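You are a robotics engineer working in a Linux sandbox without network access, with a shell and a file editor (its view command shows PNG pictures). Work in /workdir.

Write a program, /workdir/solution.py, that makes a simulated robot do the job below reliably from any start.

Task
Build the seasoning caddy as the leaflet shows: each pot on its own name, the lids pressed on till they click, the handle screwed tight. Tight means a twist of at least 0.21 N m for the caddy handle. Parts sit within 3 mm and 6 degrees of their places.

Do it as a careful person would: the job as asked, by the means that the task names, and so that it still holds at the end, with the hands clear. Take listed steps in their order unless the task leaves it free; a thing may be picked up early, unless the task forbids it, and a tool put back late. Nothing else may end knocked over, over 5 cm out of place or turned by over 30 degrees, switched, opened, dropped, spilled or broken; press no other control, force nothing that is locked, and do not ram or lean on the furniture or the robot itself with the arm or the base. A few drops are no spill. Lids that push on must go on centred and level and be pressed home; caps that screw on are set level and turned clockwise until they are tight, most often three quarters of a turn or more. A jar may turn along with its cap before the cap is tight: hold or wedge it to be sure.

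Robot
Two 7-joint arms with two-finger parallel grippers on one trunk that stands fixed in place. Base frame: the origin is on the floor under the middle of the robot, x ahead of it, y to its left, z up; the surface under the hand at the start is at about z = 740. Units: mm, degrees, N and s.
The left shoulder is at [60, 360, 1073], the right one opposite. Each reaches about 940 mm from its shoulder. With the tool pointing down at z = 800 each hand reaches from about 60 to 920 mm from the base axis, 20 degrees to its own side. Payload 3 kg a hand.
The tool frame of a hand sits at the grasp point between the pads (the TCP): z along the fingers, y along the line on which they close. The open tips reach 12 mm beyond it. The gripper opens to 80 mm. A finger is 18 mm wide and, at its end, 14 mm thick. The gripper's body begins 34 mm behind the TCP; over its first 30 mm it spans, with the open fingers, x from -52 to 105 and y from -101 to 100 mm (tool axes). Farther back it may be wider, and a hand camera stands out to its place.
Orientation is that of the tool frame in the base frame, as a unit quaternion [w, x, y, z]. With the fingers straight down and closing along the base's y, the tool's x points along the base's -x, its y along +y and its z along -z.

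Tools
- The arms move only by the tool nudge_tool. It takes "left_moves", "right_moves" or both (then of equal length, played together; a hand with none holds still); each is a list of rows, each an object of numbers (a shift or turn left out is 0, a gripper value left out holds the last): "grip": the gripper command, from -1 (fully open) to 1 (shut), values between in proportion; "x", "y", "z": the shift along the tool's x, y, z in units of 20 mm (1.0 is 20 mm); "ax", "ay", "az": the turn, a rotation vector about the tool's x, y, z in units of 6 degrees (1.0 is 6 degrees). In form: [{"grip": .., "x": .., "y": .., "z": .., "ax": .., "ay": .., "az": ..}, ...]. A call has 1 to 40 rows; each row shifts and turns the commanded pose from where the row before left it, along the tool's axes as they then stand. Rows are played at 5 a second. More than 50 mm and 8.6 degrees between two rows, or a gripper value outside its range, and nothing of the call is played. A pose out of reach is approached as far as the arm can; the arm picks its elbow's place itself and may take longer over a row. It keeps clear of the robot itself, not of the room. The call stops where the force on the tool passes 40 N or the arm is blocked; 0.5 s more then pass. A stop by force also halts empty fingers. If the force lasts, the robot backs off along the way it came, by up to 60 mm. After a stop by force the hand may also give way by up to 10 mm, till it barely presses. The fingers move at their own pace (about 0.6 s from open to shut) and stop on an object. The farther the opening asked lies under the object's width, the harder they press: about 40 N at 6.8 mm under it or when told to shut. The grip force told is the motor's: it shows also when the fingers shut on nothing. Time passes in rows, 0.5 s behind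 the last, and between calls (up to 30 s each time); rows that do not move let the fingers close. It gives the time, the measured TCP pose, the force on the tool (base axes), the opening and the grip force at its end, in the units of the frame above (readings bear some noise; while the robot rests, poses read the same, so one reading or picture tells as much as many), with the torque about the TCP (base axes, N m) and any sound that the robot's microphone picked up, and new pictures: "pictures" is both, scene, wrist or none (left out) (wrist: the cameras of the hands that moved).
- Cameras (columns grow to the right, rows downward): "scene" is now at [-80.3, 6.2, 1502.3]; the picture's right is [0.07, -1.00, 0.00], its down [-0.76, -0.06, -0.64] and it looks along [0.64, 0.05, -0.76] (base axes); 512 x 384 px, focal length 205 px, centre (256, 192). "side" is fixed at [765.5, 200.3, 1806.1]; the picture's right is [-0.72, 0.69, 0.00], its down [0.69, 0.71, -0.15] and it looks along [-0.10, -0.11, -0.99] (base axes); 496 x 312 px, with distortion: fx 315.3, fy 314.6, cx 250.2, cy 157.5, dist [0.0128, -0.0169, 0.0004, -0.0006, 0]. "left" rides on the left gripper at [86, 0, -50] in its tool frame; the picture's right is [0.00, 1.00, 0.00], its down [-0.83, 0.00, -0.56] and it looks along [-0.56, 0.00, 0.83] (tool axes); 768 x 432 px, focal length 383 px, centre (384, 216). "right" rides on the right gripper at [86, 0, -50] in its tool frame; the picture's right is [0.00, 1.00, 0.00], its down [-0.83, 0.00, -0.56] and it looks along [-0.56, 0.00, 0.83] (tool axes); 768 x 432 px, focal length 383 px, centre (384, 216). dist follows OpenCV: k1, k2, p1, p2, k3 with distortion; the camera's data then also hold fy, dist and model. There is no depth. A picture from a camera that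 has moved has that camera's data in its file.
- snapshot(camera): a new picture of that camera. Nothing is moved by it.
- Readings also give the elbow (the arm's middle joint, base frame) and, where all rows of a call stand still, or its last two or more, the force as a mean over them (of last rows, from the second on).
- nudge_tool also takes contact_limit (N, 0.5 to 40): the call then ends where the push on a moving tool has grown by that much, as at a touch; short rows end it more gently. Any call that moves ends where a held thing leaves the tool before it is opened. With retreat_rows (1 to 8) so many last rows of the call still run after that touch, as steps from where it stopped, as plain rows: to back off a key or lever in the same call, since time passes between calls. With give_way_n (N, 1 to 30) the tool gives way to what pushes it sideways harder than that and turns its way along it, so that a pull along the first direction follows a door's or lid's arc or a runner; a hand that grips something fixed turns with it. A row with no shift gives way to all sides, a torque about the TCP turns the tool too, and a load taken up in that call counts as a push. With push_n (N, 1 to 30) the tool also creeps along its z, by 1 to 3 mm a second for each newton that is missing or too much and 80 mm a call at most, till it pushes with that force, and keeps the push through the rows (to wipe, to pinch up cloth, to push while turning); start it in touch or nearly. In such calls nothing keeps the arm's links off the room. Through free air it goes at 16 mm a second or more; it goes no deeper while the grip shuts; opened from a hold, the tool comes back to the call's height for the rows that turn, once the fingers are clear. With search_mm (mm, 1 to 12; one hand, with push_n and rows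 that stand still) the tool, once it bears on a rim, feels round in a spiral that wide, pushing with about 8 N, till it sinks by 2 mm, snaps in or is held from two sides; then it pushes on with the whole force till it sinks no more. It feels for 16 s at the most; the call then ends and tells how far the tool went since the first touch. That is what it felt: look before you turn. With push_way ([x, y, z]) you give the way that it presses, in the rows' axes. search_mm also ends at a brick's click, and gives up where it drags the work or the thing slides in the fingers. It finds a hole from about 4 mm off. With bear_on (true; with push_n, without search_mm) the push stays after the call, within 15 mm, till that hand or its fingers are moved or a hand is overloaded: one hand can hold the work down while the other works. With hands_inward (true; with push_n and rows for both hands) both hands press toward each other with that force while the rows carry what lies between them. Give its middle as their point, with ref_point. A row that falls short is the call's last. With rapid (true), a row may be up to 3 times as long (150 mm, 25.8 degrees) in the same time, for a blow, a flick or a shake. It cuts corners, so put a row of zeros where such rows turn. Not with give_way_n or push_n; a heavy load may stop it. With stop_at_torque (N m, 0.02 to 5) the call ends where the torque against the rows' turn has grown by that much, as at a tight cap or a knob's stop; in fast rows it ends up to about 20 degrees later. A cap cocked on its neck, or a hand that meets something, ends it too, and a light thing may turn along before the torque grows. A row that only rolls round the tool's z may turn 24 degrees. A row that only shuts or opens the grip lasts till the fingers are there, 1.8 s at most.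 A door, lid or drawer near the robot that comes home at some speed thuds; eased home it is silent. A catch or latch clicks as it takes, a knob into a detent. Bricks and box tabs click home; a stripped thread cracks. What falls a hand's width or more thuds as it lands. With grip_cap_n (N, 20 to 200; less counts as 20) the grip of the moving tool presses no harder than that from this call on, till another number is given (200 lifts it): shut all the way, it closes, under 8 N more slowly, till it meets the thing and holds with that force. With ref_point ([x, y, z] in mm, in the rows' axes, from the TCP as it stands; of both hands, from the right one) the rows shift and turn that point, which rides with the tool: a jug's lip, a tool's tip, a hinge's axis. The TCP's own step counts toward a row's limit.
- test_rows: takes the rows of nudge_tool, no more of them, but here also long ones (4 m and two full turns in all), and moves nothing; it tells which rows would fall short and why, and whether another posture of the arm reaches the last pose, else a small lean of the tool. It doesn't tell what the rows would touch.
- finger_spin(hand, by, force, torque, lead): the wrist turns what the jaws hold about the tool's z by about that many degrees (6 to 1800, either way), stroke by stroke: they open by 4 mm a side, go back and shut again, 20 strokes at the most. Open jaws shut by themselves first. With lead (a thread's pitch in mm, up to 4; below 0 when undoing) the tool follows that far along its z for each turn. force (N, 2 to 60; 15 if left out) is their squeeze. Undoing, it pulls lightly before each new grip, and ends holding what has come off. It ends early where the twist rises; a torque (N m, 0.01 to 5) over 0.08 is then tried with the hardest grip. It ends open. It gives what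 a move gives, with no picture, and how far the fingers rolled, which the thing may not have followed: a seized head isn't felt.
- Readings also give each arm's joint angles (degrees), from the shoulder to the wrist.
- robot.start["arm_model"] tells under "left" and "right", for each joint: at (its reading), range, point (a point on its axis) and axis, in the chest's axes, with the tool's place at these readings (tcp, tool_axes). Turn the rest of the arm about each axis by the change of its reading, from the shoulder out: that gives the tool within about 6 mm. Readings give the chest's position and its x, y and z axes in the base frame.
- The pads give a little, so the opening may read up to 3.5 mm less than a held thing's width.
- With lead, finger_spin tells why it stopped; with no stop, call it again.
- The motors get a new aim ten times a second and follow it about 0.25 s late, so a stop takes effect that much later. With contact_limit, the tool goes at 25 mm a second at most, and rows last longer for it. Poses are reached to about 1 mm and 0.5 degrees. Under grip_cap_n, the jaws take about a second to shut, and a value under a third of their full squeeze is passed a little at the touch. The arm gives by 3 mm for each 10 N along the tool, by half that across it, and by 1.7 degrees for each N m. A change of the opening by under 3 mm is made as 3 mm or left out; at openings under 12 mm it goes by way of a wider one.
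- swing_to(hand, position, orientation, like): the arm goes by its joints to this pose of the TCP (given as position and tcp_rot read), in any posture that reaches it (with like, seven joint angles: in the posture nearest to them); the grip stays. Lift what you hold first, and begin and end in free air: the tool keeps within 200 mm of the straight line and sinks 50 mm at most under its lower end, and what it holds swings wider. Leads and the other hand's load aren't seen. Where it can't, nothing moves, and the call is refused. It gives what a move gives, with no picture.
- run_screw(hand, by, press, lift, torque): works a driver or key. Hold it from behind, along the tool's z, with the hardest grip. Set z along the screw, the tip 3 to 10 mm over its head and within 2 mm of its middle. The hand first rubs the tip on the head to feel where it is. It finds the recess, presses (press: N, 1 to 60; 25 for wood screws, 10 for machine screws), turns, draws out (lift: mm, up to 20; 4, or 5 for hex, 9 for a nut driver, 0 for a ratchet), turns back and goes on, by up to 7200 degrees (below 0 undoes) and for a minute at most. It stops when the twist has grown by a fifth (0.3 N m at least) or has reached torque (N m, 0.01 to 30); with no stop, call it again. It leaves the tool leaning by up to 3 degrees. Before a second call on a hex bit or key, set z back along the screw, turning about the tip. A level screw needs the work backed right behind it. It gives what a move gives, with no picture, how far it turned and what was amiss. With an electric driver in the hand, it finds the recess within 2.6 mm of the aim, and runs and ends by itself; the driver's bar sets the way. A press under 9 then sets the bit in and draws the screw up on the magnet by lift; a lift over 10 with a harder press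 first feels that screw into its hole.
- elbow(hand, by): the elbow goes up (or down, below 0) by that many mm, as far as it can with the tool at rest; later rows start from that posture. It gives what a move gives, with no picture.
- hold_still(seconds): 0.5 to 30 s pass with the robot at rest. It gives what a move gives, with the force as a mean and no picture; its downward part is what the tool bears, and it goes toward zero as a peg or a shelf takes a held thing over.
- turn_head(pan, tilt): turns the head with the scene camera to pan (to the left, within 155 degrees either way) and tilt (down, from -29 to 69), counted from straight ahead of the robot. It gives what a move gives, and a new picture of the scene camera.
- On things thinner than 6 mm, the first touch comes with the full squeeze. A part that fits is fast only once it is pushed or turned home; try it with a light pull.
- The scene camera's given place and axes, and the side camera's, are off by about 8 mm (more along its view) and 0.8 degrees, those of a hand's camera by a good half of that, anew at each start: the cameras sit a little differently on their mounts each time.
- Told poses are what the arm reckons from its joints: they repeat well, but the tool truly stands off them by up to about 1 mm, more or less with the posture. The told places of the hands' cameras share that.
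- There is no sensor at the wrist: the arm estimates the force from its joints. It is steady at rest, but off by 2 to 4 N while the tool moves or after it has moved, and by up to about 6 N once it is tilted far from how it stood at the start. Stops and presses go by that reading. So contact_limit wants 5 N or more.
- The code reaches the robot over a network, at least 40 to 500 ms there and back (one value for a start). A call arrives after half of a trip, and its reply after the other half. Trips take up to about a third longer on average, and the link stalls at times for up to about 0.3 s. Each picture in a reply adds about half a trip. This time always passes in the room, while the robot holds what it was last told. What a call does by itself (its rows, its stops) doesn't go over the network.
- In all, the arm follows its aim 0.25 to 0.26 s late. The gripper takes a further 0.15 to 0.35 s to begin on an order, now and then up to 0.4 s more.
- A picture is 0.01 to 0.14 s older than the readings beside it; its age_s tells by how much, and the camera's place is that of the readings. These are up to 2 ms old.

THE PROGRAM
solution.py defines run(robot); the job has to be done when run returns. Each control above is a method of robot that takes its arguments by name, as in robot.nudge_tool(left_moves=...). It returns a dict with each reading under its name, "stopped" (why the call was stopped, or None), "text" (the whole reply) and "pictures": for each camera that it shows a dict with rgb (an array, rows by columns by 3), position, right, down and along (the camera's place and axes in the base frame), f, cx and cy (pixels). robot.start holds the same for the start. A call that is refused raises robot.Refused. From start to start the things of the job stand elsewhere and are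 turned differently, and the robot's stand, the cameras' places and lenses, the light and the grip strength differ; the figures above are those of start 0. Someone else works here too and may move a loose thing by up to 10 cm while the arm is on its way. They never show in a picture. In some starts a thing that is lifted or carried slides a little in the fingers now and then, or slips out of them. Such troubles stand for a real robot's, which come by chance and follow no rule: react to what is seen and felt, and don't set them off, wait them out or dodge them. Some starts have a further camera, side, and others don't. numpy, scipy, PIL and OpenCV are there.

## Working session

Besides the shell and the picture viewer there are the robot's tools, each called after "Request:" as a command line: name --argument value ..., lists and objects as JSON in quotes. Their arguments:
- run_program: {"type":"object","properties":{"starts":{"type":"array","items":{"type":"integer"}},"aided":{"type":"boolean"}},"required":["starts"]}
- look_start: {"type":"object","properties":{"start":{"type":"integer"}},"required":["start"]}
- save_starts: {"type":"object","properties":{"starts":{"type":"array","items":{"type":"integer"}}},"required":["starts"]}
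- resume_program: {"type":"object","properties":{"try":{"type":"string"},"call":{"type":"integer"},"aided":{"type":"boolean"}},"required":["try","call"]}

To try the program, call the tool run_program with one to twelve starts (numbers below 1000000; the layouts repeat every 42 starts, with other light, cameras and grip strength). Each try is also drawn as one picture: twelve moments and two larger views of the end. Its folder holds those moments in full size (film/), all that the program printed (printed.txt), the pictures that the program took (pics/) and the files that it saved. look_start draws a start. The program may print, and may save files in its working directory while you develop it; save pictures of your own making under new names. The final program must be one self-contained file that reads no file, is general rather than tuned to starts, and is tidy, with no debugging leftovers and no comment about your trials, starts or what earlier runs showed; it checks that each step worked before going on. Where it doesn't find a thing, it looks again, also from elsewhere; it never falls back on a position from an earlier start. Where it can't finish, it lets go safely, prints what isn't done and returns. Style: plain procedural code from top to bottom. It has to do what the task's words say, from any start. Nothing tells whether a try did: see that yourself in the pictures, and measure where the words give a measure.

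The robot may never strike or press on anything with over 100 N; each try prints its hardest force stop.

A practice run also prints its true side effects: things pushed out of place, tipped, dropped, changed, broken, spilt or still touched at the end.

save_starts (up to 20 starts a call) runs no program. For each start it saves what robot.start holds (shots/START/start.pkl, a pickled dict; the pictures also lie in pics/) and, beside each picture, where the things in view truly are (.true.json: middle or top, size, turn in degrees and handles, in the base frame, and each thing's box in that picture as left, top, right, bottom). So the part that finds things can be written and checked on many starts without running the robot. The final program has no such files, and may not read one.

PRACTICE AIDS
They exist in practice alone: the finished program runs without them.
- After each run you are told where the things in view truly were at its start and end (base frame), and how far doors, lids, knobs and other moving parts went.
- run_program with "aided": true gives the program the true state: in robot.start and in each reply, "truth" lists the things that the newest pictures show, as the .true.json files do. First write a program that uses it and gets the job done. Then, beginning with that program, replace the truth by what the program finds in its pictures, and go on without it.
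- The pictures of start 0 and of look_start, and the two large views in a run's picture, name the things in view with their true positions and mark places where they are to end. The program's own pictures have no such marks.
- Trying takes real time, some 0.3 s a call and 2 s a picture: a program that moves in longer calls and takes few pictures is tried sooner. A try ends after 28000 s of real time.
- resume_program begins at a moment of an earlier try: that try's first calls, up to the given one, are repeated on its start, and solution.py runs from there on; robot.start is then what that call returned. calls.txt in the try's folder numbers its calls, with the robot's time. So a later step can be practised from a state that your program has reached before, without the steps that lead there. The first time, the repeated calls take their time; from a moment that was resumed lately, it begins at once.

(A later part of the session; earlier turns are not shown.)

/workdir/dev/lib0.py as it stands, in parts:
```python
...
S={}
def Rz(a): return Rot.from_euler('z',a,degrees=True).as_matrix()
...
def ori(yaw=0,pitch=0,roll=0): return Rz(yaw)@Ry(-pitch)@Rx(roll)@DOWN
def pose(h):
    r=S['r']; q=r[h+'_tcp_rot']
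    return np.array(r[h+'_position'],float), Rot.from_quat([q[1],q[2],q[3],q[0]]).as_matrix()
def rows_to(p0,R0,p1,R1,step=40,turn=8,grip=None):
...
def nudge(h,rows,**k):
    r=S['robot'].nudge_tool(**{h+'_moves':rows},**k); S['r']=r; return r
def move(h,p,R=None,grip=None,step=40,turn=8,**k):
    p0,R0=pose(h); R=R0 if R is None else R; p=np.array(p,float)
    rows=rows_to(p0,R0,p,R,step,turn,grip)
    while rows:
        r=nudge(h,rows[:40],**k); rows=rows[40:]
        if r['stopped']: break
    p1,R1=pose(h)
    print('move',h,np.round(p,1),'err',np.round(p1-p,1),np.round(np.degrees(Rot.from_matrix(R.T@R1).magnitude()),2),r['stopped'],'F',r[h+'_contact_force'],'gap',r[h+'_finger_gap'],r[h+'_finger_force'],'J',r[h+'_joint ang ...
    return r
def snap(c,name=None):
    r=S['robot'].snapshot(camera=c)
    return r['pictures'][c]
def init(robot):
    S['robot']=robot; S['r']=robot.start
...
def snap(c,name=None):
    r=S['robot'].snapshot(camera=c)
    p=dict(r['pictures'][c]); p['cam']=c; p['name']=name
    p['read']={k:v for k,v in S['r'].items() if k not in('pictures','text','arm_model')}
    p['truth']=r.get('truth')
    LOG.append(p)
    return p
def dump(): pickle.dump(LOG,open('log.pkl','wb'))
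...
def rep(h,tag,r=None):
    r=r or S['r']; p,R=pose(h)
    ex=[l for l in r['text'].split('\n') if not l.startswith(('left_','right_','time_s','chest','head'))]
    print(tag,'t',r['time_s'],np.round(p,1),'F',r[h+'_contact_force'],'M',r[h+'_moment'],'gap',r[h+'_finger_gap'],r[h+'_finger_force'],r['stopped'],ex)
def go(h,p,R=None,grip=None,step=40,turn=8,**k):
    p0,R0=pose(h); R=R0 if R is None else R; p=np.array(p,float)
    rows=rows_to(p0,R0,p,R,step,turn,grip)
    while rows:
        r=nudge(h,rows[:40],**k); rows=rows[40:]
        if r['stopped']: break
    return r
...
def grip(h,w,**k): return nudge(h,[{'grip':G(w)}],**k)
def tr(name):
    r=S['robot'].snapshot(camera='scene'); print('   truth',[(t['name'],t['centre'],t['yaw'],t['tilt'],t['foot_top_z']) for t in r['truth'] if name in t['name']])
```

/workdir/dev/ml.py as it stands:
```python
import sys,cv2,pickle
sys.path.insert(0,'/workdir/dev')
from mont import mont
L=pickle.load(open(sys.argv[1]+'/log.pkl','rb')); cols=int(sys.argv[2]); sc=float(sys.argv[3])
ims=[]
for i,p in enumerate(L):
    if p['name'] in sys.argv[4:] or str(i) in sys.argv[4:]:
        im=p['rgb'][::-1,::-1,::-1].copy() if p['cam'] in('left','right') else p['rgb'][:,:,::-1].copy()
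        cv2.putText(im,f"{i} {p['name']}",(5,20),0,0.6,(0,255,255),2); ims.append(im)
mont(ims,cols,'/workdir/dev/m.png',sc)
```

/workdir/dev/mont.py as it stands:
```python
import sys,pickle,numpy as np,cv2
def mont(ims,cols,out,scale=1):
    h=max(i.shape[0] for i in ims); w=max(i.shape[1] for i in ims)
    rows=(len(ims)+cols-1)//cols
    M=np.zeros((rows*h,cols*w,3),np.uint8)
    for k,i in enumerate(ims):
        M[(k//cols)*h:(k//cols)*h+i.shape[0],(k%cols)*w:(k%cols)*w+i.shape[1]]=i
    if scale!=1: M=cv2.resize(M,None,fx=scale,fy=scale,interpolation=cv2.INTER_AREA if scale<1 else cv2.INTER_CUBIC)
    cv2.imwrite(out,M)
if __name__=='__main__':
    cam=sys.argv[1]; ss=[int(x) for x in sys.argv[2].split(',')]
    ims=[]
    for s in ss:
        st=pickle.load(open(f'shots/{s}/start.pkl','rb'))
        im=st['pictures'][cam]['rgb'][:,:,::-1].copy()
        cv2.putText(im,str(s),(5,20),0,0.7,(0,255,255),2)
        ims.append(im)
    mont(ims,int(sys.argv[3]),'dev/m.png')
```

```bash
cd /workdir; d=$(ls -d runs/* | tail -1); cut -c1-330 $d/printed.txt | grep -v dict_keys; python3 dev/ml.py $d 4 0.62 a
```

```text
move left [ 450.  450. 1050.] err [-0.4  0.  -0.9] 0.28 None F [-0.1, -2.7, 0.7] gap 79.9 0.1 J [-1.1, -25.0, -11.5, 147.2, -5.5, 57.4, -8.7]
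move right [ 630.2 -219.8  800. ] err [-0.3  0.3 -0.3] 0.21 None F [0.1, -0.4, 0.8] gap 79.9 0.1 J [6.9, 32.0, 6.6, 118.2, -6.9, 30.3, -26.6]
move right [ 630.2 -219.8  800. ] err [0.2 0.4 0.4] 0.16 None F [-1.2, -0.1, 0.1] gap 79.9 0.1 J [7.0, 31.8, 6.5, 118.4, -7.0, 30.0, -26.4]
move right [ 630.2 -219.8  800. ] err [0.1 0.4 0.3] 0.16 None F [-0.6, 0.2, 0.2] gap 79.9 0.0 J [7.0, 31.8, 6.5, 118.4, -7.0, 30.0, -26.4]
move right [ 630.2 -219.8  800. ] err [ 0.  -0.7  0.3] 0.12 None F [-0.3, 0.2, 0.4] gap 79.9 0.0 J [6.9, 31.8, 6.5, 118.5, -7.0, 30.0, -26.5]
move right [ 630.2 -219.8  800. ] err [0.2 0.3 0. ] 0.57 None F [-0.9, -0.8, 0.8] gap 79.9 0.1 J [7.0, 32.0, 6.6, 118.0, -6.7, 30.7, -26.2]
still t 9.7 [ 630.4 -219.6  800. ] F [-0.8, -1.0, 0.9] M [0.42, -0.16, 0.06] gap 79.9 0.2 None []
0.3 step t 10.6 [ 630.4 -219.6  800. ] F [-0.8, -1.0, 0.7] M [0.46, -0.18, 0.05] gap 79.9 0.1 None ["right joints allow a turn about the tool's z of: [190.0, -210.0]"]
0.3 step t 11.5 [ 629.8 -219.3  799.3] F [-0.1, -1.4, 0.4] M [0.52, -0.04, 0.05] gap 79.9 0.0 None ["right joints allow a turn about the tool's z of: [190.0, -210.0]"]
0.3 step t 12.4 [ 629.9 -219.4  799.4] F [0.0, -1.2, 0.7] M [0.51, -0.07, 0.05] gap 79.9 0.1 None ["right joints allow a turn about the tool's z of: [190.0, -210.0]"]
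0.3 step t 13.3 [ 628.8 -218.3  799.4] F [0.0, -2.1, 0.2] M [0.59, 0.01, 0.04] gap 79.9 0.1 None ["right joints allow a turn about the tool's z of: [190.0, -210.0]"]
zero t 14.2 [ 628.9 -218.4  799.4] F [-0.1, -2.3, 0.1] M [0.61, 0.03, 0.04] gap 79.9 0.0 None ["right joints allow a turn about the tool's z of: [190.0, -210.0]"]
zero t 15.1 [ 628.9 -218.4  799.4] F [0.0, -2.2, 0.2] M [0.58, 0.01, 0.04] gap 79.9 0.0 None ["right joints allow a turn about the tool's z of: [190.0, -210.0]"]
zero t 16.0 [ 628.9 -218.4  799.4] F [-0.2, -2.0, 0.2] M [0.57, 0.0, 0.04] gap 79.9 0.0 None ["right joints allow a turn about the tool's z of: [190.0, -210.0]"]
fine t 18.7 [ 630.  -219.   799.8] F [0.3, -0.9, 0.4] M [0.35, 0.04, -0.04] gap 79.9 0.0 None ["right joints allow a turn about the tool's z of: [190.0, -210.0]"]
down t 21.3 [ 630.6 -220.5  760.3] F [-1.1, -0.9, -0.5] M [0.52, -0.02, -0.06] gap 79.9 0.1 None ["right joints allow a turn about the tool's z of: [190.0, -210.0]"]
grip t 23.1 [ 630.5 -220.5  760.3] F [-1.4, -1.2, -0.1] M [0.33, -0.23, -0.17] gap 64.8 30.7 None ["right joints allow a turn about the tool's z of: [190.0, -210.0]"]
lift t 24.5 [ 630.5 -219.3  829.6] F [-0.4, -1.3, -1.8] M [0.39, -0.09, -0.13] gap 64.8 30.8 None ["right joints allow a turn about the tool's z of: [190.0, -210.0]"]
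   truth [('caddy well plate', [630.0, -219.0, 825.0], -90.0, 0, [823.0, 827.0]), ('wooden plate rest', [630.0, -220.0, 747.0], -90.0, 0, [740.0, 754.0])]
still t 26.8 [ 630.6 -219.1  829.5] F [-0.5, -1.4, -1.5] M [0.37, -0.1, -0.14] gap 64.5 31.0 None []
over t 31.8 [531.4   7.9 805.2] F [-0.5, -0.8, -0.6] M [0.39, -0.2, -0.09] gap 0.0 23.9 None ["right joints allow a turn about the tool's z of: [140.0, -260.0]"]
   truth [('caddy well plate', [524.0, -86.0, 772.0], -91.0, 18, [739.0, 804.0]), ('wooden plate rest', [630.0, -220.0, 747.0], -90.0, 0, [740.0, 754.0])]
down t 33.6 [531.8   8.2 804.1] F [-0.6, -0.2, -0.4] M [0.27, -0.27, -0.11] gap 0.0 24.5 stopped in row 3 (right hand): the force on the tool changed by as much as was asked; the commanded pose now lies on the row's line, as far along as the tool got ["right joints allow a turn about the tool's z of: [140.0, -260.0]", "stopped i
   truth [('caddy base', [531.0, 8.0, 766.0], -114.0, 0, [740.0, 792.0]), ('caddy well plate', [524.0, -86.0, 772.0], -91.0, 18, [739.0, 804.0]), ('caddy handle', [543.0, -374.0, 754.0], 23.0, 87, [730.0, 778.0]), ('caddy leaflet', [941.0, 19.0, 873.0], -90.0, 0, [740.0, 1005.0])]
open t 35.9 [531.7   8.1 804.1] F [-0.4, -0.3, -0.3] M [0.26, -0.23, -0.12] gap 75.9 0.1 None ["right joints allow a turn about the tool's z of: [140.0, -260.0]"]
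   truth [('caddy base', [531.0, 8.0, 766.0], -114.0, 0, [740.0, 792.0]), ('caddy well plate', [524.0, -86.0, 772.0], -91.0, 18, [739.0, 804.0]), ('caddy handle', [543.0, -374.0, 754.0], 23.0, 87, [730.0, 778.0]), ('caddy leaflet', [941.0, 19.0, 873.0], -90.0, 0, [740.0, 1005.0])]
down t 49.6 [483.5 195.4 798.2] F [-1.6, 0.3, 0.6] M [0.0, -0.04, -0.13] gap 79.9 0.0 None ["left joints allow a turn about the tool's z of: [270.0, -140.0]"]
grip t 51.4 [483.  195.  797.7] F [-1.5, -0.3, -0.2] M [0.04, -0.06, -0.07] gap 53.7 31.1 None ["left joints allow a turn about the tool's z of: [270.0, -140.0]"]
still t 55.0 [483.  195.1 870. ] F [0.2, -1.5, -0.3] M [0.08, 0.21, -0.28] gap 53.7 31.1 None []
over t 60.9 [553.3 -48.  844.8] F [-0.2, -0.4, -1.4] M [-0.22, 0.16, -0.11] gap 53.7 30.9 None ["left joints allow a turn about the tool's z of: [300.0, -90.0]"]
   truth [('herb seasoning pot', [553.0, -48.0, 823.0], 80.0, 0, [787.0, 858.0])]
down t 63.1 [553.7 -47.5 838.8] F [0.6, -0.9, -0.9] M [-0.05, 0.16, -0.12] gap 53.7 31.4 stopped in row 5 (left hand): the force on the tool changed by as much as was asked; the commanded pose now lies on the row's line, as far along as the tool got ["left joints allow a turn about the tool's z of: [300.0, -90.0]", "stopped in r
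   truth [('herb seasoning pot', [553.0, -48.0, 817.0], 80.0, 0, [782.0, 852.0])]
   truth [('herb seasoning pot', [582.0, -28.0, 788.0], 86.0, 55, [737.0, 839.0])]
down t 74.6 [614.6 226.4 765.5] F [0.2, -1.7, 1.1] M [0.15, 0.18, -0.27] gap 35.6 0.1 None ["left joints allow a turn about the tool's z of: [260.0, -140.0]"]
grip t 75.8 [614.5 226.6 765. ] F [1.0, -1.6, 0.1] M [0.23, 0.28, -0.28] gap 14.9 31.1 None ["left joints allow a turn about the tool's z of: [260.0, -140.0]"]
over t 84.0 [553.3 -47.4 850.5] F [0.5, -0.7, 0.9] M [-0.1, 0.18, -0.18] gap 14.9 30.9 None ["left joints allow a turn about the tool's z of: [280.0, -110.0]"]
   truth [('seasoning pot lid', [748.0, -21.0, 754.0], 124.0, 0, [740.0, 768.0]), ('seasoning pot lid', [553.0, -48.0, 839.0], 60.0, 0, [825.0, 854.0]), ('seasoning pot lid', [757.0, -368.0, 754.0], 162.0, 0, [740.0, 768.0]), ('seasoning pot lid', [777.0, -229.0, 754.0], 40.0, 0, [740.0, 768.0])]
down t 86.7 [551.8 -47.4 834.3] F [0.0, -1.1, 0.1] M [-0.08, 0.22, -0.11] gap 14.9 30.9 stopped in row 8 (left hand): the force on the tool changed by as much as was asked; the commanded pose now lies on the row's line, as far along as the tool got ["left joints allow a turn about the tool's z of: [280.0, -110.0]", "stopped in r
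   truth [('seasoning pot lid', [748.0, -21.0, 754.0], 124.0, 0, [740.0, 768.0]), ('seasoning pot lid', [552.0, -47.0, 824.0], 60.0, 1, [809.0, 839.0]), ('seasoning pot lid', [757.0, -368.0, 754.0], 162.0, 0, [740.0, 768.0]), ('seasoning pot lid', [777.0, -229.0, 754.0], 40.0, 0, [740.0, 768.0])]
push 10 t 89.5 [552.  -48.9 833.4] F [-1.5, -0.8, 9.5] M [-0.13, 0.13, -0.12] gap 14.9 31.0 None ["left joints allow a turn about the tool's z of: [280.0, -110.0]"]
push 15 t 91.8 [552.7 -49.8 832. ] F [-1.9, -1.2, 13.6] M [-0.19, 0.0, -0.11] gap 14.9 30.9 None ["left joints allow a turn about the tool's z of: [280.0, -110.0]"]
push 20 t 94.1 [553.1 -51.1 824.9] F [-3.9, -2.7, 19.8] M [-0.01, -0.05, -0.1] gap 14.9 30.9 None ["left joints allow a turn about the tool's z of: [280.0, -110.0]"]
push 25 t 96.4 [553.4 -51.7 824.3] F [-4.1, -2.7, 24.4] M [0.01, -0.11, -0.09] gap 14.9 31.7 None ["left joints allow a turn about the tool's z of: [280.0, -110.0]"]
push 30 t 98.7 [553.6 -52.7 824.1] F [-5.9, -3.4, 30.1] M [0.09, -0.21, -0.04] gap 14.9 30.7 None ["left joints allow a turn about the tool's z of: [280.0, -110.0]"]
   truth [('seasoning pot lid', [748.0, -21.0, 754.0], 124.0, 0, [740.0, 768.0]), ('seasoning pot lid', [554.0, -53.0, 813.0], 61.0, 7, [795.0, 831.0]), ('seasoning pot lid', [757.0, -368.0, 754.0], 162.0, 0, [740.0, 768.0]), ('seasoning pot lid', [777.0, -229.0, 754.0], 40.0, 0, [740.0, 768.0])]
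   truth [('seasoning pot lid', [748.0, -21.0, 754.0], 124.0, 0, [740.0, 768.0]), ('seasoning pot lid', [533.0, -14.0, 783.0], 83.0, 59, [743.0, 822.0]), ('seasoning pot lid', [757.0, -368.0, 754.0], 162.0, 0, [740.0, 768.0]), ('seasoning pot lid', [777.0, -229.0, 754.0], 40.0, 0, [740.0, 768.0])]
```

View /workdir/dev/m.png

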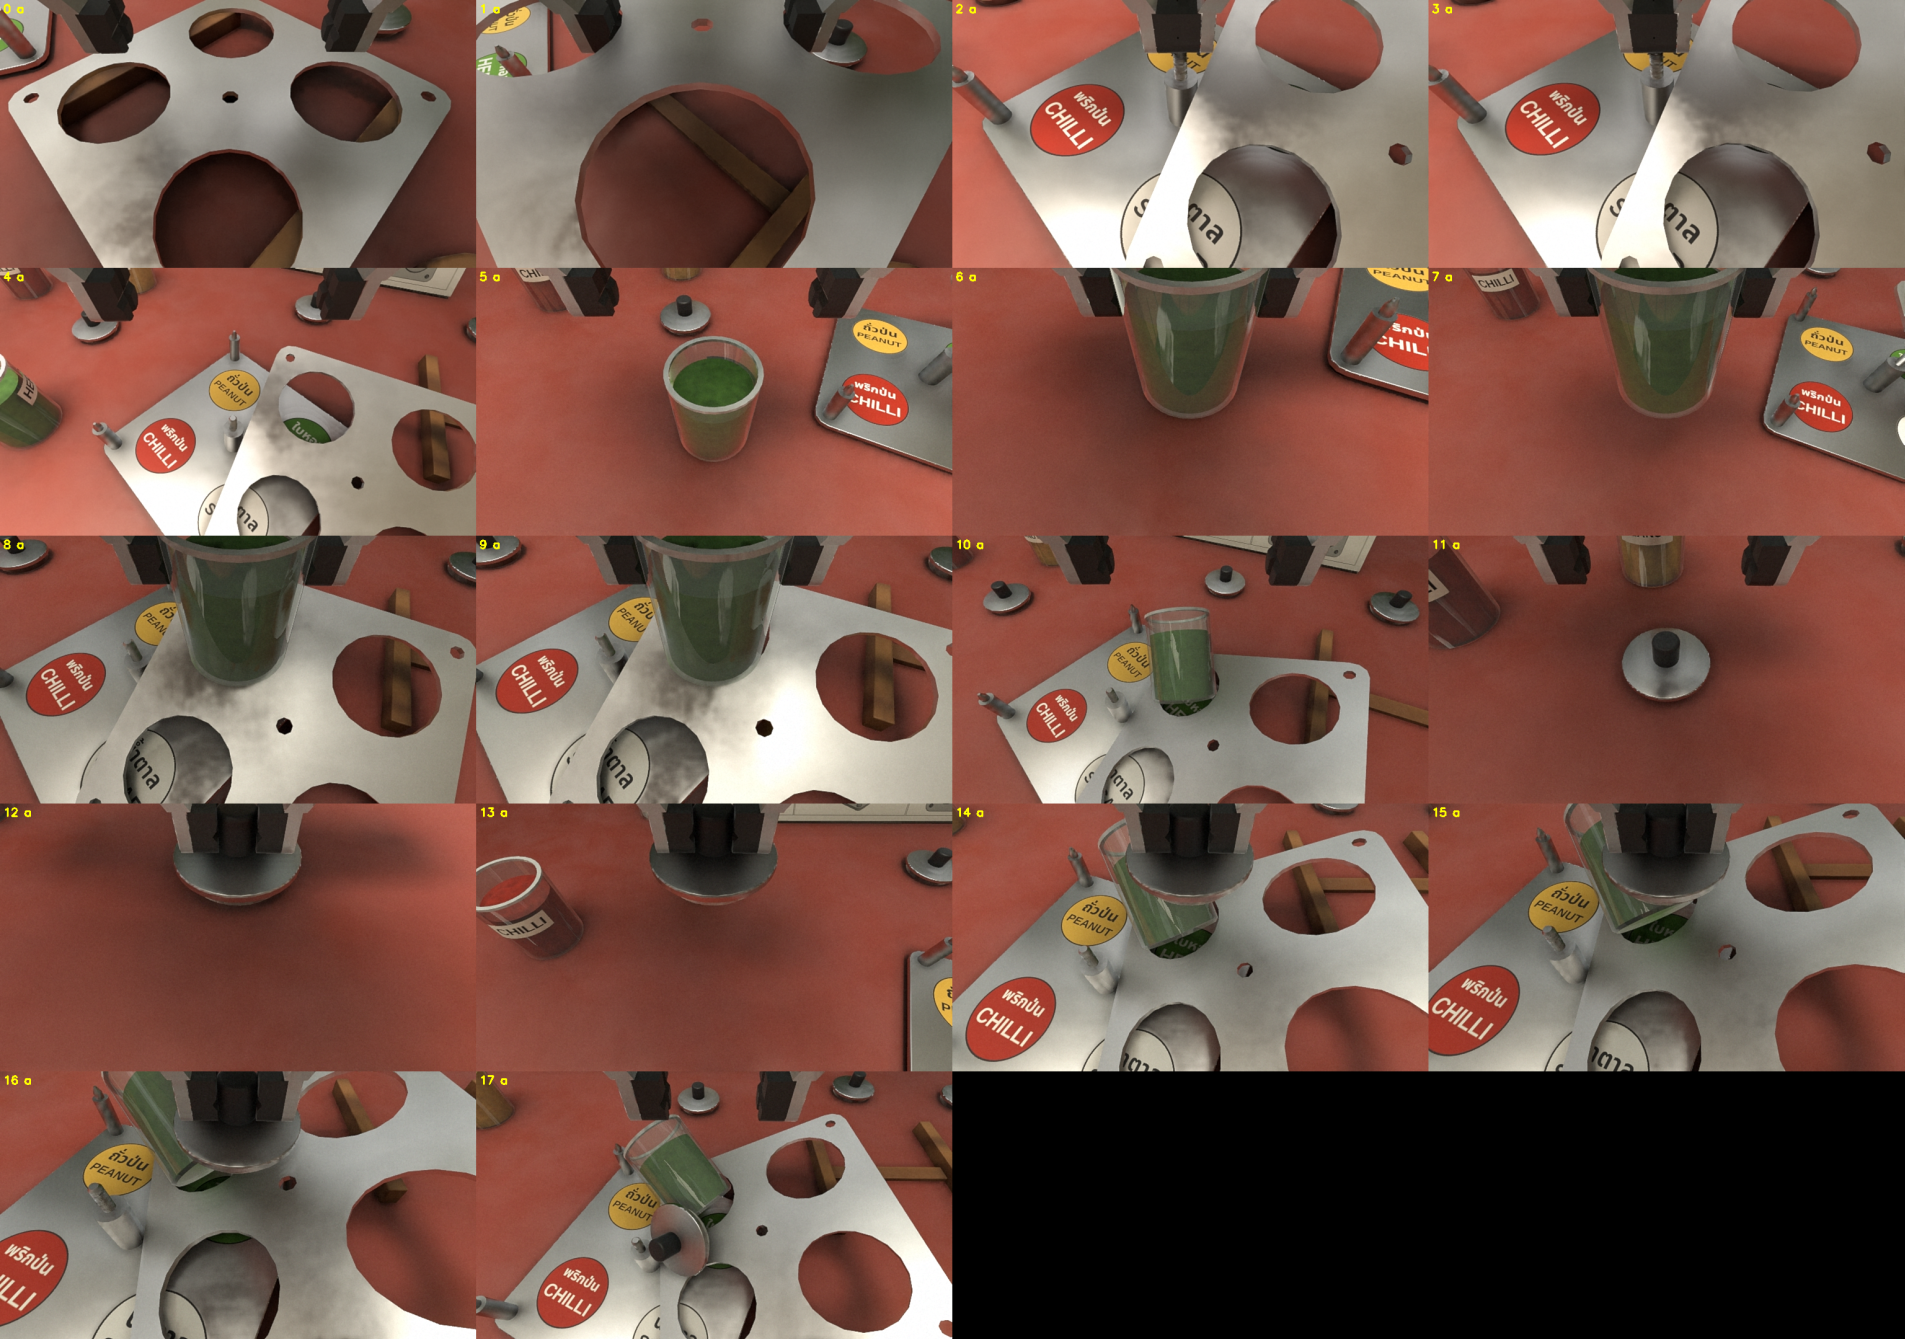

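```bash
cd /workdir; python3 - <<'E'
s=open('dev/lib0.py').read()
s=s.replace("""ex=[l for l in r['text'].split('\\n') if not l.startswith(('left_','right_','time_s','chest','head'))]""","""ex=[l for l in r['text'].split('\\n') if not l.startswith(('left_','right_','time_s','chest','head','left joints','right joints')) and l!=r['stopped']]""")
s=s.replace("""        r=nudge(h,rows[:40],**k); rows=rows[40:]
        if r['stopped']: break
    return r
def fine""","""        r=nudge(h,rows[:40],**k); rows=rows[40:]
        if r['stopped']:
            if 'as was asked' not in r['stopped']: print('STOP',r['text'][-400:])
            break
    return r
def fine""")
s=s.replace("r['stopped'],ex)","(r['stopped'] or '')[:60],ex)")
s=s.replace("[(t['name'],t['centre'],t['yaw'],t['tilt'],t['foot_top_z']) for t in r['truth'] if name in t['name']]","[(t['centre'],t['yaw'],t['tilt']) for t in r['truth'] if name in t['name']]")
open('dev/lib0.py','w').write(s)
E
cat dev/lib0.py > solution.py; cat >> solution.py <<'E'
def run(robot):
    init(robot)
    move('left',[450,450,1050],ori())
    h='right'
    rng=np.random.default_rng(0)
    c,C=pose(h); E=[]
    for i in range(16):
        T=np.array([560,-150,900.])+rng.uniform(-1,1,3)*[100,100,30]; R=ori(rng.uniform(-40,40))
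        nudge(h,rows_to(c,C,T,R)); c,C=T,R
        p,Q=pose(h); e=[p-T]; a=[Rot.from_matrix(Q@R.T).as_rotvec(degrees=True)]
        T=T-[0,0,30]; nudge(h,rows_to(c,C,T,R,step=5)); c=T
        p,Q=pose(h); e+=[p-T]; a+=[Rot.from_matrix(Q@R.T).as_rotvec(degrees=True)]
        nudge(h,[{}]*5); p,Q=pose(h); e+=[p-T]
        print(np.round(np.ravel(e),1),np.round(np.ravel(a),1))
    T=np.array([630.2,-219.8,800]); R=ori(45)
    go(h,T+[0,0,60],R); fine(h,T,R)
    go(h,T+[0,0,-40],R,step=10,contact_limit=6); rep(h,'down')
    grip(h,0); rep(h,'grip')
    go(h,T+[0,0,-25],R,step=20); rep(h,'lift'); tr('well')
    for i in range(6):
        S['r']=robot.hold_still(seconds=2); rep(h,'still'); tr('well')
    for i in range(6):
        go(h,T+[0,-15*(i%2),-20],R,step=20); rep(h,'wiggle'); tr('well')
    go(h,T+[0,0,30],R,step=20); rep(h,'lift'); tr('well')
    T=np.array([531.2,7.9,830]); R=ori(45-23.8)
    go(h,T,R,step=25); rep(h,'over'); tr('well')
E
```

```text
(no output)
```

Request:
run_program --starts '[36]' --aided true

```text
start 36: the program ran to its end; ended at 125 s after 85 calls; force stops 0; side effects: caddy plate is still touched; picture: runs/007_start36/film.png
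truly, at the start (base frame, mm): caddy base middle [531.0, 8.0, 766.0], turned -114.0 degrees; caddy well plate middle [630.0, -220.0, 755.0], turned -90.0 degrees; chilli seasoning pot middle [655.0, 378.0, 775.0], turned -68.0 degrees; sugar seasoning pot middle [874.0, 308.0, 775.0], turned -37.0 degrees; peanut seasoning pot middle [722.0, 239.0, 775.0], turned -94.0 degrees; herb seasoning pot middle [483.0, 195.0, 775.0], turned 58.0 degrees; seasoning pot lid middle [748.0, -21.0, 754.0], turned 124.0 degrees; seasoning pot lid middle [615.0, 226.0, 754.0], turned 59.0 degrees; seasoning pot lid middle [757.0, -368.0, 754.0], turned 162.0 degrees; seasoning pot lid middle [777.0, -229.0, 754.0], turned 40.0 degrees; caddy handle middle [543.0, -374.0, 754.0], turned 23.0 degrees; wooden plate rest middle [630.0, -220.0, 747.0], turned -90.0 degrees; wooden peg stand middle [620.0, -355.0, 751.0], turned -90.0 degrees
truly, at the end (base frame, mm): caddy base middle [531.0, 8.0, 766.0], turned -114.0 degrees; caddy well plate middle [532.0, 8.0, 825.0], turned -114.0 degrees; chilli seasoning pot middle [655.0, 378.0, 775.0], turned -68.0 degrees; sugar seasoning pot middle [874.0, 308.0, 775.0], turned -37.0 degrees; peanut seasoning pot middle [722.0, 239.0, 775.0], turned -94.0 degrees; herb seasoning pot middle [483.0, 195.0, 775.0], turned 58.0 degrees; seasoning pot lid middle [748.0, -21.0, 754.0], turned 124.0 degrees; seasoning pot lid middle [615.0, 226.0, 754.0], turned 59.0 degrees; seasoning pot lid middle [757.0, -368.0, 754.0], turned 162.0 degrees; seasoning pot lid middle [777.0, -229.0, 754.0], turned 40.0 degrees; caddy handle middle [543.0, -374.0, 754.0], turned 23.0 degrees; wooden plate rest middle [630.0, -220.0, 747.0], turned -90.0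 degrees; wooden peg stand middle [620.0, -355.0, 751.0], turned -90.0 degrees; caddy leaflet middle [941.0, 19.0, 873.0], turned -90.0 degrees
] [ 0.   0.1 -0.  -0.1 -0.1 -0. ]
[0.1 0.5 0.1 0.4 1.  0.6 0.4 1.  0.8] [-0.1 -0.1 -0.4 -0.1 -0.1 -0.3]
[0.6 1.1 0.7 0.5 0.4 0.4 0.5 0.4 0.5] [-0.2 -0.1  0.2 -0.3 -0.  -0.1]
down t 93.0 [ 629.3 -219.3  759.8] F [0.0, -1.5, 2.6] M [0.28, -0.13, -0.13] gap 79.9 0.0  []
grip t 94.8 [ 629.  -219.6  760. ] F [-1.0, -1.3, 2.5] M [0.17, -0.2, -0.14] gap 64.5 30.9  []
lift t 95.7 [ 631.2 -220.7  775.1] F [1.0, -0.3, -1.5] M [0.4, 0.1, -0.04] gap 64.5 30.9  []
   truth [([631.0, -220.0, 771.0], -90.0, 0)]
still t 98.7 [ 631.  -220.3  775.6] F [0.9, 0.2, -1.9] M [0.26, 0.08, -0.1] gap 64.5 30.6  []
   truth [([631.0, -220.0, 771.0], -90.0, 0)]
still t 101.6 [ 631.  -220.3  775.6] F [0.8, 0.4, -1.8] M [0.27, 0.08, -0.11] gap 64.5 30.6  []
   truth [([631.0, -220.0, 771.0], -90.0, 0)]
still t 104.6 [ 631.  -220.3  775.6] F [0.6, 0.4, -1.6] M [0.27, 0.05, -0.11] gap 64.5 30.8  []
   truth [([631.0, -220.0, 771.0], -90.0, 0)]
still t 107.5 [ 631.  -220.3  775.5] F [0.6, 0.3, -1.6] M [0.26, 0.07, -0.11] gap 64.5 30.7  []
   truth [([631.0, -220.0, 771.0], -90.0, 0)]
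still t 110.5 [ 631.  -220.3  775.6] F [0.6, 0.4, -1.9] M [0.25, 0.06, -0.08] gap 64.5 30.2  []
   truth [([631.0, -220.0, 771.0], -90.0, 0)]
still t 113.5 [ 631.  -220.3  775.6] F [0.6, 0.2, -1.8] M [0.27, 0.06, -0.09] gap 64.5 30.5  []
   truth [([631.0, -220.0, 771.0], -90.0, 0)]
wiggle t 114.6 [ 630.6 -220.3  780. ] F [-1.4, 0.6, -3.3] M [0.19, -0.19, -0.04] gap 64.5 30.4  []
   truth [([631.0, -220.0, 776.0], -90.0, 0)]
wiggle t 115.7 [ 629.8 -233.6  780. ] F [-0.1, 1.7, -1.2] M [0.07, 0.03, -0.06] gap 64.5 30.9  []
   truth [([630.0, -234.0, 775.0], -90.0, 1)]
wiggle t 116.9 [ 630.9 -220.8  780.1] F [0.1, -1.4, -1.6] M [0.13, -0.02, -0.14] gap 64.5 31.1  []
   truth [([631.0, -221.0, 775.0], -90.0, 0)]
wiggle t 118.0 [ 630.2 -234.4  780.1] F [-0.2, 0.4, -1.7] M [0.23, -0.16, 0.02] gap 64.5 30.4  []
   truth [([630.0, -234.0, 775.0], -90.0, 0)]
wiggle t 119.2 [ 629.8 -220.3  779.2] F [-0.1, -1.0, -1.8] M [0.32, -0.07, -0.16] gap 64.5 31.1  []
   truth [([630.0, -220.0, 775.0], -90.0, 0)]
wiggle t 120.4 [ 629.6 -233.6  780.5] F [-0.2, 2.0, -1.0] M [0.04, 0.09, 0.06] gap 64.5 31.0  []
   truth [([630.0, -234.0, 776.0], -90.0, 0)]
lift t 122.0 [ 630.3 -220.9  829.8] F [0.0, -0.7, -2.7] M [0.32, 0.09, -0.14] gap 64.5 30.5  []
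   truth [([630.0, -221.0, 825.0], -90.0, 0)]
over t 124.9 [532.9   7.6 829.6] F [-0.1, -1.0, -0.6] M [0.37, -0.01, -0.16] gap 64.5 31.0  []
   truth [([532.0, 8.0, 825.0], -114.0, 0)]
```

```bash
cd /workdir; d=$(ls -d runs/* | tail -1); cut -c1-230 $d/printed.txt | head -24
```

```text
move left [ 450.  450. 1050.] err [-0.4  0.  -0.9] 0.28 None F [-0.1, -2.7, 0.7] gap 79.9 0.1 J [-1.1, -25.0, -11.5, 147.2, -5.5, 57.4, -8.7]
[ 0.1  0.3  0.3 -0.1  0.3  0.3 -0.1  0.3  0.5] [-0.3 -0.  -0.1 -0.1 -0.1 -0. ]
[-0.2  0.6  0.1  0.1  0.3 -0.3  0.2  0.2  0. ] [-0.1  0.3  0.2 -0.   0.2  0.1]
[-0.1  0.6  0.1  0.2  0.7 -0.2  0.2  0.7 -0.1] [-0.1  0.1 -0.2 -0.1  0.1 -0.1]
[-0.3  0.1  0.5  0.   0.7 -0.4  0.   0.7  0. ] [-0.1  0.   0.2 -0.2  0.1 -0.1]
[-0.1  0.2  0.4 -0.   1.   0.1 -0.   0.9  0.3] [-0.2  0.   0.1 -0.1  0.  -0. ]
[ 0.   0.2 -0.   0.4  0.4  0.8  0.5  0.4  0.7] [ 0.4 -0.2  0.   0.2  0.1  0. ]
[ 0.1  1.1  0.7  0.   0.8  0.4 -0.1  0.6  0.5] [-0.1  0.3  0.2 -0.   0.1 -0. ]
[-0.1  0.5  0.3  0.1  0.6  0.3 -0.   0.5  0.4] [-0.1  0.2 -0.1 -0.1  0.2  0.2]
[-0.1  0.7  0.6  0.2  0.9  0.3  0.2  0.8  0.4] [ 0.3  0.2 -0.1  0.1  0.2  0. ]
[-0.3  0.5 -0.   0.4  0.6  0.7  0.3  0.7  0.8] [-0.1  0.   0.1 -0.  -0.1  0.1]
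[0.1 0.3 0.1 0.1 0.5 0.4 0.1 0.8 0.5] [0.3 0.2 0.2 0.  0.3 0.2]
[-0.3  0.5  0.2  0.7  0.9  0.9  0.6  0.8  0.8] [-0.2 -0.   0.   0.   0.  -0.1]
[-0.2  0.9  0.1  0.1  0.9  0.5  0.2  0.9  0.5] [-0.1  0.1 -0.4 -0.2  0.2 -0.1]
[ 0.3  0.3  0.6  0.4 -0.   0.   0.4 -0.   0.2] [ 0.   0.1 -0.  -0.1 -0.1 -0. ]
[0.1 0.5 0.1 0.4 1.  0.6 0.4 1.  0.8] [-0.1 -0.1 -0.4 -0.1 -0.1 -0.3]
[0.6 1.1 0.7 0.5 0.4 0.4 0.5 0.4 0.5] [-0.2 -0.1  0.2 -0.3 -0.  -0.1]
down t 93.0 [ 629.3 -219.3  759.8] F [0.0, -1.5, 2.6] M [0.28, -0.13, -0.13] gap 79.9 0.0  []
grip t 94.8 [ 629.  -219.6  760. ] F [-1.0, -1.3, 2.5] M [0.17, -0.2, -0.14] gap 64.5 30.9  []
lift t 95.7 [ 631.2 -220.7  775.1] F [1.0, -0.3, -1.5] M [0.4, 0.1, -0.04] gap 64.5 30.9  []
   truth [([631.0, -220.0, 771.0], -90.0, 0)]
still t 98.7 [ 631.  -220.3  775.6] F [0.9, 0.2, -1.9] M [0.26, 0.08, -0.1] gap 64.5 30.6  []
   truth [([631.0, -220.0, 771.0], -90.0, 0)]
still t 101.6 [ 631.  -220.3  775.6] F [0.8, 0.4, -1.8] M [0.27, 0.08, -0.11] gap 64.5 30.6  []
```

```bash
cd /workdir; cat >> dev/lib0.py <<'E'
CMD={}
def sync(h): CMD[h]=pose(h)
def go(h,p,R=None,grip=None,step=40,turn=8,**k):
    if h not in CMD: sync(h)
    p0,R0=CMD[h]; R=R0 if R is None else R; p=np.array(p,float)
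    rows=rows_to(p0,R0,p,R,step,turn,grip)
    while rows:
        r=nudge(h,rows[:40],**k); rows=rows[40:]
        if r['stopped']:
            if 'as was asked' not in r['stopped']: print('STOP',r['text'][-400:])
            m,M=pose(h); d=p-p0; t=np.clip((m-p0)@d/(d@d+1e-9),0,1)
            CMD[h]=(p0+t*d,R) if 'as was asked' in r['stopped'] else (m,M)
            return r
    m,M=pose(h); g=.4 if np.linalg.norm(m-p)<2 else 1
    if g==1: print('off',np.round(m-p,1))
    CMD[h]=(p+g*(m-p),R@Rot.from_rotvec(g*Rot.from_matrix(R.T@M).as_rotvec()).as_matrix())
    return r
def fine(h,p,R=None):
    for i in range(2): go(h,p,R)
def held(h): return S['r'][h+'_finger_gap']>5
E
cat dev/lib0.py > solution.py; cat >> solution.py <<'E'
def run(robot):
    init(robot)
    go('left',[450,450,1050],ori())
    h='right'
    T=np.array([630.2,-219.8,800]); R=ori(45)
    go(h,T+[0,0,60],R); fine(h,T,R)
    go(h,T+[0,0,-42],R,step=10,contact_limit=6); rep(h,'down')
    grip(h,0); rep(h,'grip')
    go(h,T+[0,0,10],R,step=20)
    T=np.array([531.2,7.9,810]); R=ori(45-23.8)
    go(h,T,R,step=25); fine(h,T+[0,0,-10],R); rep(h,'over'); snap(h,'a'); tr('plate')
    if not held(h): return
    go(h,T+[0,0,-35],R,step=3,contact_limit=6); rep(h,'down'); snap(h,'a'); tr('caddy')
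    grip(h,76); rep(h,'open'); go(h,T+[0,0,80],R); snap(h,'a'); tr('caddy')
    go(h,[500,-350,1000],ori())
    h='left'
    T=np.array([483,195,860.]); R=ori(0)
    go(h,T+[0,0,50],R); fine(h,T,R)
    go(h,T+[0,0,-62],R,step=20); grip(h,0); rep(h,'grip')
    go(h,T+[0,0,0],R,step=20)
    W=np.array([531.2,7.9,0])+Rz(-113.8)@[42,42,0]; R=ori(-23.8+45)
    go(h,W+[0,0,860],R,step=25)
    if not held(h): return
    for off in ([0,0],[1,0],[2,0],[0,2],[3,0],[0,-3],[0,0]):
        o=np.r_[off,0]
        fine(h,W+o+[0,0,843],R); rep(h,f'over {off}')
        go(h,W+o+[0,0,795],R,step=3,contact_limit=6); rep(h,'down'); tr('herb'); tr('base')
        if off!=[0,0]: go(h,W+o+[0,0,843],R,step=10)
        elif not S.get('k'): S['k']=1; snap(h,'a'); go(h,W+o+[0,0,843],R,step=10)
    grip(h,64); go(h,W+[0,0,900],R); snap(h,'a'); tr('herb')
    T=np.array([615,226,820.]); R=ori(0)
    go(h,T+[0,0,80],R); fine(h,T,R); grip(h,36)
    go(h,T+[0,0,-55],R,step=20); grip(h,0); rep(h,'grip')
    go(h,T+[0,0,40],R,step=20)
    go(h,W+[0,0,860],R,step=25); fine(h,W+[0,0,845],R); rep(h,'over'); snap(h,'a')
    go(h,W+[0,0,820],R,step=3,contact_limit=6); rep(h,'down'); snap(h,'a')
    for f in (10,15,20,25,30):
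        nudge(h,[{}]*8,push_n=f); rep(h,f'push {f}')
    snap(h,'a'); tr('lid'); sync(h)
    grip(h,36); go(h,W+[0,0,900],R); snap(h,'a'); tr('lid')
    dump()
E
```

```text
(no output)
```

Request:
run_program --starts '[36]' --aided true

```text
start 36: the program ran to its end; ended at 118 s after 97 calls; force stops 0; side effects: none; picture: runs/008_start36/film.png
truly, at the start (base frame, mm): caddy base middle [531.0, 8.0, 766.0], turned -114.0 degrees; caddy well plate middle [630.0, -220.0, 755.0], turned -90.0 degrees; chilli seasoning pot middle [655.0, 378.0, 775.0], turned -68.0 degrees; sugar seasoning pot middle [874.0, 308.0, 775.0], turned -37.0 degrees; peanut seasoning pot middle [722.0, 239.0, 775.0], turned -94.0 degrees; herb seasoning pot middle [483.0, 195.0, 775.0], turned 58.0 degrees; seasoning pot lid middle [748.0, -21.0, 754.0], turned 124.0 degrees; seasoning pot lid middle [615.0, 226.0, 754.0], turned 59.0 degrees; seasoning pot lid middle [757.0, -368.0, 754.0], turned 162.0 degrees; seasoning pot lid middle [777.0, -229.0, 754.0], turned 40.0 degrees; caddy handle middle [543.0, -374.0, 754.0], turned 23.0 degrees; wooden plate rest middle [630.0, -220.0, 747.0], turned -90.0 degrees; wooden peg stand middle [620.0, -355.0, 751.0], turned -90.0 degrees
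truly, at the end (base frame, mm): caddy base middle [532.0, 6.0, 766.0], turned -114.0 degrees; caddy well plate middle [532.0, 6.0, 777.0], turned -114.0 degrees; chilli seasoning pot middle [655.0, 378.0, 775.0], turned -68.0 degrees; sugar seasoning pot middle [874.0, 308.0, 775.0], turned -37.0 degrees; peanut seasoning pot middle [722.0, 239.0, 775.0], turned -94.0 degrees; herb seasoning pot middle [554.0, -48.0, 782.0], turned 74.0 degrees; seasoning pot lid middle [748.0, -21.0, 754.0], turned 124.0 degrees; seasoning pot lid middle [554.0, -49.0, 825.0], turned 60.0 degrees; seasoning pot lid middle [757.0, -368.0, 754.0], turned 162.0 degrees; seasoning pot lid middle [777.0, -229.0, 754.0], turned 40.0 degrees; caddy handle middle [543.0, -374.0, 754.0], turned 23.0 degrees; wooden plate rest middle [630.0, -220.0, 747.0], turned -90.0 degrees; wooden peg stand middle [620.0, -355.0, 751.0], turned -90.0 degrees; caddy leaflet middle [941.0, 19.0, 873.0], turned -90.0 degrees
-0.8] M [0.02, 0.23, -0.1] gap 53.7 31.0  []
down t 64.4 [553.4 -45.5 836.8] F [0.9, -1.4, 0.8] M [0.03, 0.21, -0.06] gap 53.7 30.9 stopped in row 5 (left hand): the force on the tool changed  []
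   truth [([553.0, -46.0, 814.0], 79.0, 0)]
   truth [([532.0, 6.0, 766.0], -114.0, 0)]
over [3, 0] t 67.7 [555.4 -47.3 842.8] F [-0.9, -1.2, -0.6] M [-0.11, 0.11, -0.05] gap 53.7 30.7  []
down t 69.4 [555.7 -48.  835.2] F [-1.6, -2.7, -1.9] M [-0.07, 0.1, 0.01] gap 53.7 31.3 stopped in row 5 (left hand): the force on the tool changed  []
   truth [([556.0, -48.0, 813.0], 79.0, 0)]
   truth [([532.0, 6.0, 766.0], -114.0, 0)]
over [0, -3] t 72.5 [553.  -50.4 842.9] F [1.0, -0.7, -2.4] M [-0.12, 0.28, -0.13] gap 53.7 31.1  []
down t 76.2 [553.  -50.4 804.8] F [1.2, -1.2, 1.2] M [0.09, 0.32, -0.17] gap 53.7 31.2 stopped in row 15 (left hand): the force on the tool changed []
   truth [([553.0, -50.0, 782.0], 79.0, 0)]
   truth [([532.0, 6.0, 766.0], -114.0, 0)]
over [0, 0] t 80.0 [552.8 -47.7 843.1] F [-0.7, -2.1, -0.5] M [-0.01, 0.05, -0.02] gap 53.7 31.0  []
down t 81.6 [552.7 -47.5 836.4] F [-0.5, -0.7, 0.2] M [-0.1, 0.08, 0.19] gap 53.7 31.1 stopped in row 5 (left hand): the force on the tool changed  []
   truth [([553.0, -48.0, 813.0], 80.0, 0)]
   truth [([532.0, 6.0, 766.0], -114.0, 0)]
   truth [([554.0, -50.0, 782.0], 74.0, 0)]
grip t 93.4 [615.1 226.3 765.2] F [-0.1, -0.5, 1.0] M [-0.14, 0.12, 0.03] gap 14.9 30.7  []
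off [ 0.8  0.3 -2. ]
over t 100.0 [552.8 -47.1 845.6] F [0.9, 0.0, 0.6] M [-0.26, 0.29, 0.04] gap 14.9 31.2  []
down t 101.5 [552.6 -47.4 841.7] F [0.4, -0.1, 1.2] M [-0.24, 0.24, 0.11] gap 14.9 31.2 stopped in row 3 (left hand): the force on the tool changed  []
push 10 t 104.1 [553.1 -47.3 841.5] F [0.1, 0.3, 9.1] M [-0.05, 0.3, 0.13] gap 14.9 30.9  []
push 15 t 106.3 [553.4 -47.7 841.1] F [-1.0, 1.3, 14.7] M [0.1, 0.36, 0.13] gap 14.9 31.4  []
push 20 t 108.6 [553.9 -48.1 840.9] F [-1.8, 0.8, 18.9] M [0.17, 0.44, 0.15] gap 14.9 31.2  []
push 25 t 110.9 [553.9 -48.2 840.6] F [-1.1, 1.3, 24.0] M [0.36, 0.45, 0.12] gap 14.9 30.7  []
push 30 t 113.2 [554.6 -48.9 840.4] F [-2.2, 2.5, 29.4] M [0.5, 0.51, 0.12] gap 15.1 30.9  []
   truth [([748.0, -21.0, 754.0], 124.0, 0), ([554.0, -49.0, 829.0], 60.0, 4), ([757.0, -368.0, 754.0], 162.0, 0), ([777.0, -229.0, 754.0], 40.0, 0)]
off [ -1.8   1.7 -15.1]
   truth [([748.0, -21.0, 754.0], 124.0, 0), ([554.0, -49.0, 825.0], 60.0, 0), ([757.0, -368.0, 754.0], 162.0, 0), ([777.0, -229.0, 754.0], 40.0, 0)]
```

```bash
cd /workdir; d=$(ls -d runs/* | tail -1); cut -c1-230 $d/printed.txt | sed 's/stopped in row/SR/; s/the force on the tool chang.*changed//' | head -32;  python3 dev/ml.py $d 3 0.7 a
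```

```text
down t 8.8 [ 630.1 -220.3  756.9] F [-0.4, -0.1, 1.1] M [0.09, -0.06, -0.09] gap 79.9 0.0  []
grip t 10.6 [ 630.2 -220.3  757.2] F [0.2, -1.6, 0.6] M [0.25, -0.16, 0.1] gap 64.3 30.7  []
over t 16.3 [531.3   8.  800.3] F [0.4, 0.4, -1.6] M [0.21, -0.02, -0.06] gap 64.3 31.1  []
   truth [([531.0, 8.0, 798.0], -114.0, 0), ([630.0, -220.0, 747.0], -90.0, 0)]
down t 19.4 [530.6   8.3 779.8] F [-1.0, -0.6, -2.1] M [0.35, -0.07, -0.22] gap 64.3 30.9 SR 9 (right hand): the force on the tool changed []
   truth [([531.0, 8.0, 766.0], -114.0, 0), ([531.0, 8.0, 778.0], -114.0, 0), ([543.0, -374.0, 754.0], 23.0, 87), ([941.0, 19.0, 873.0], -90.0, 0)]
open t 21.2 [531.9   8.2 780. ] F [-1.6, -1.5, 1.1] M [0.46, -0.2, -0.06] gap 76.4 0.0  []
   truth [([532.0, 6.0, 766.0], -114.0, 0), ([532.0, 5.0, 777.0], -114.0, 0), ([543.0, -374.0, 754.0], 23.0, 87), ([941.0, 19.0, 873.0], -90.0, 0)]
grip t 33.6 [482.9 195.2 797.8] F [0.5, -1.0, 0.1] M [-0.23, 0.37, 0.01] gap 53.7 31.3  []
over [0, 0] t 39.8 [552.7 -47.4 842.9] F [0.0, -0.1, -0.1] M [-0.11, 0.14, -0.01] gap 53.7 30.7  []
down t 43.2 [553.3 -48.  806.2] F [-0.5, -3.9, -0.6] M [0.16, 0.11, -0.08] gap 53.7 31.4 SR 14 (left hand): the force on the tool changed []
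   truth [([553.0, -48.0, 783.0], 80.0, 0)]
   truth [([532.0, 6.0, 766.0], -114.0, 0)]
over [1, 0] t 47.4 [553.9 -47.4 843.3] F [1.0, -0.3, -1.9] M [-0.08, 0.27, 0.04] gap 53.7 31.1  []
down t 51.3 [554.1 -47.8 804.8] F [-0.5, -0.3, 0.3] M [0.04, 0.14, 0.13] gap 53.7 31.5 SR 16 (left hand): the force on the tool changed []
   truth [([554.0, -48.0, 782.0], 80.0, 0)]
   truth [([532.0, 6.0, 766.0], -114.0, 0)]
over [2, 0] t 55.3 [554.6 -47.4 842.5] F [-0.1, -1.1, -0.7] M [0.03, 0.24, -0.31] gap 53.7 30.9  []
down t 59.0 [555.3 -48.3 804.7] F [0.0, -1.7, 1.1] M [0.02, 0.2, -0.08] gap 53.7 31.2 SR 15 (left hand): the force on the tool changed []
   truth [([555.0, -48.0, 782.0], 79.0, 0)]
   truth [([532.0, 6.0, 766.0], -114.0, 0)]
over [0, 2] t 62.8 [552.8 -45.5 842.7] F [1.0, -1.8, -0.8] M [0.02, 0.23, -0.1] gap 53.7 31.0  []
down t 64.4 [553.4 -45.5 836.8] F [0.9, -1.4, 0.8] M [0.03, 0.21, -0.06] gap 53.7 30.9 SR 5 (left hand): the force on the tool changed  []
   truth [([553.0, -46.0, 814.0], 79.0, 0)]
   truth [([532.0, 6.0, 766.0], -114.0, 0)]
over [3, 0] t 67.7 [555.4 -47.3 842.8] F [-0.9, -1.2, -0.6] M [-0.11, 0.11, -0.05] gap 53.7 30.7  []
down t 69.4 [555.7 -48.  835.2] F [-1.6, -2.7, -1.9] M [-0.07, 0.1, 0.01] gap 53.7 31.3 SR 5 (left hand): the force on the tool changed  []
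   truth [([556.0, -48.0, 813.0], 79.0, 0)]
   truth [([532.0, 6.0, 766.0], -114.0, 0)]
over [0, -3] t 72.5 [553.  -50.4 842.9] F [1.0, -0.7, -2.4] M [-0.12, 0.28, -0.13] gap 53.7 31.1  []
down t 76.2 [553.  -50.4 804.8] F [1.2, -1.2, 1.2] M [0.09, 0.32, -0.17] gap 53.7 31.2 SR 15 (left hand): the force on the tool changed []
   truth [([553.0, -50.0, 782.0], 79.0, 0)]
```

```bash
cd /workdir; grep -n -E " (9[3-9]|100)\.[0-9] s" runs/008_start36/calls.txt; cat dev/lib0.py > solution.py; cat >> solution.py <<'E'
def run(robot):
    init(robot)
    h='left'; R=pose(h)[1]
    W=np.array([553.8,-49.6,0])
    fine(h,W+[0,0,847],R); rep(h,'over')
    go(h,W+[0,0,825],R,step=2,contact_limit=6); rep(h,'down'); snap(h,'a'); tr('lid')
    for f in (6,10,15,20,25,30):
        nudge(h,[{}]*8,push_n=f); rep(h,f'push {f}')
    print(S['r'].keys())
    snap(h,'a'); tr('lid')
    S['r']=robot.hold_still(seconds=1); rep(h,'still')
    for i in range(8):
        nudge(h,[{'z':-.1}]); rep(h,'up2')
    sync(h)
    grip(h,36); go(h,W+[0,0,900],R); snap(h,'a'); tr('lid')
    dump()
E
```

```text
79:79 93.4 s nudge_tool
80:80 95.1 s nudge_tool
81:81 98.2 s nudge_tool
82:82 99.0 s nudge_tool
83:83 100.0 s nudge_tool
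84:84 100.1 s snapshot
```

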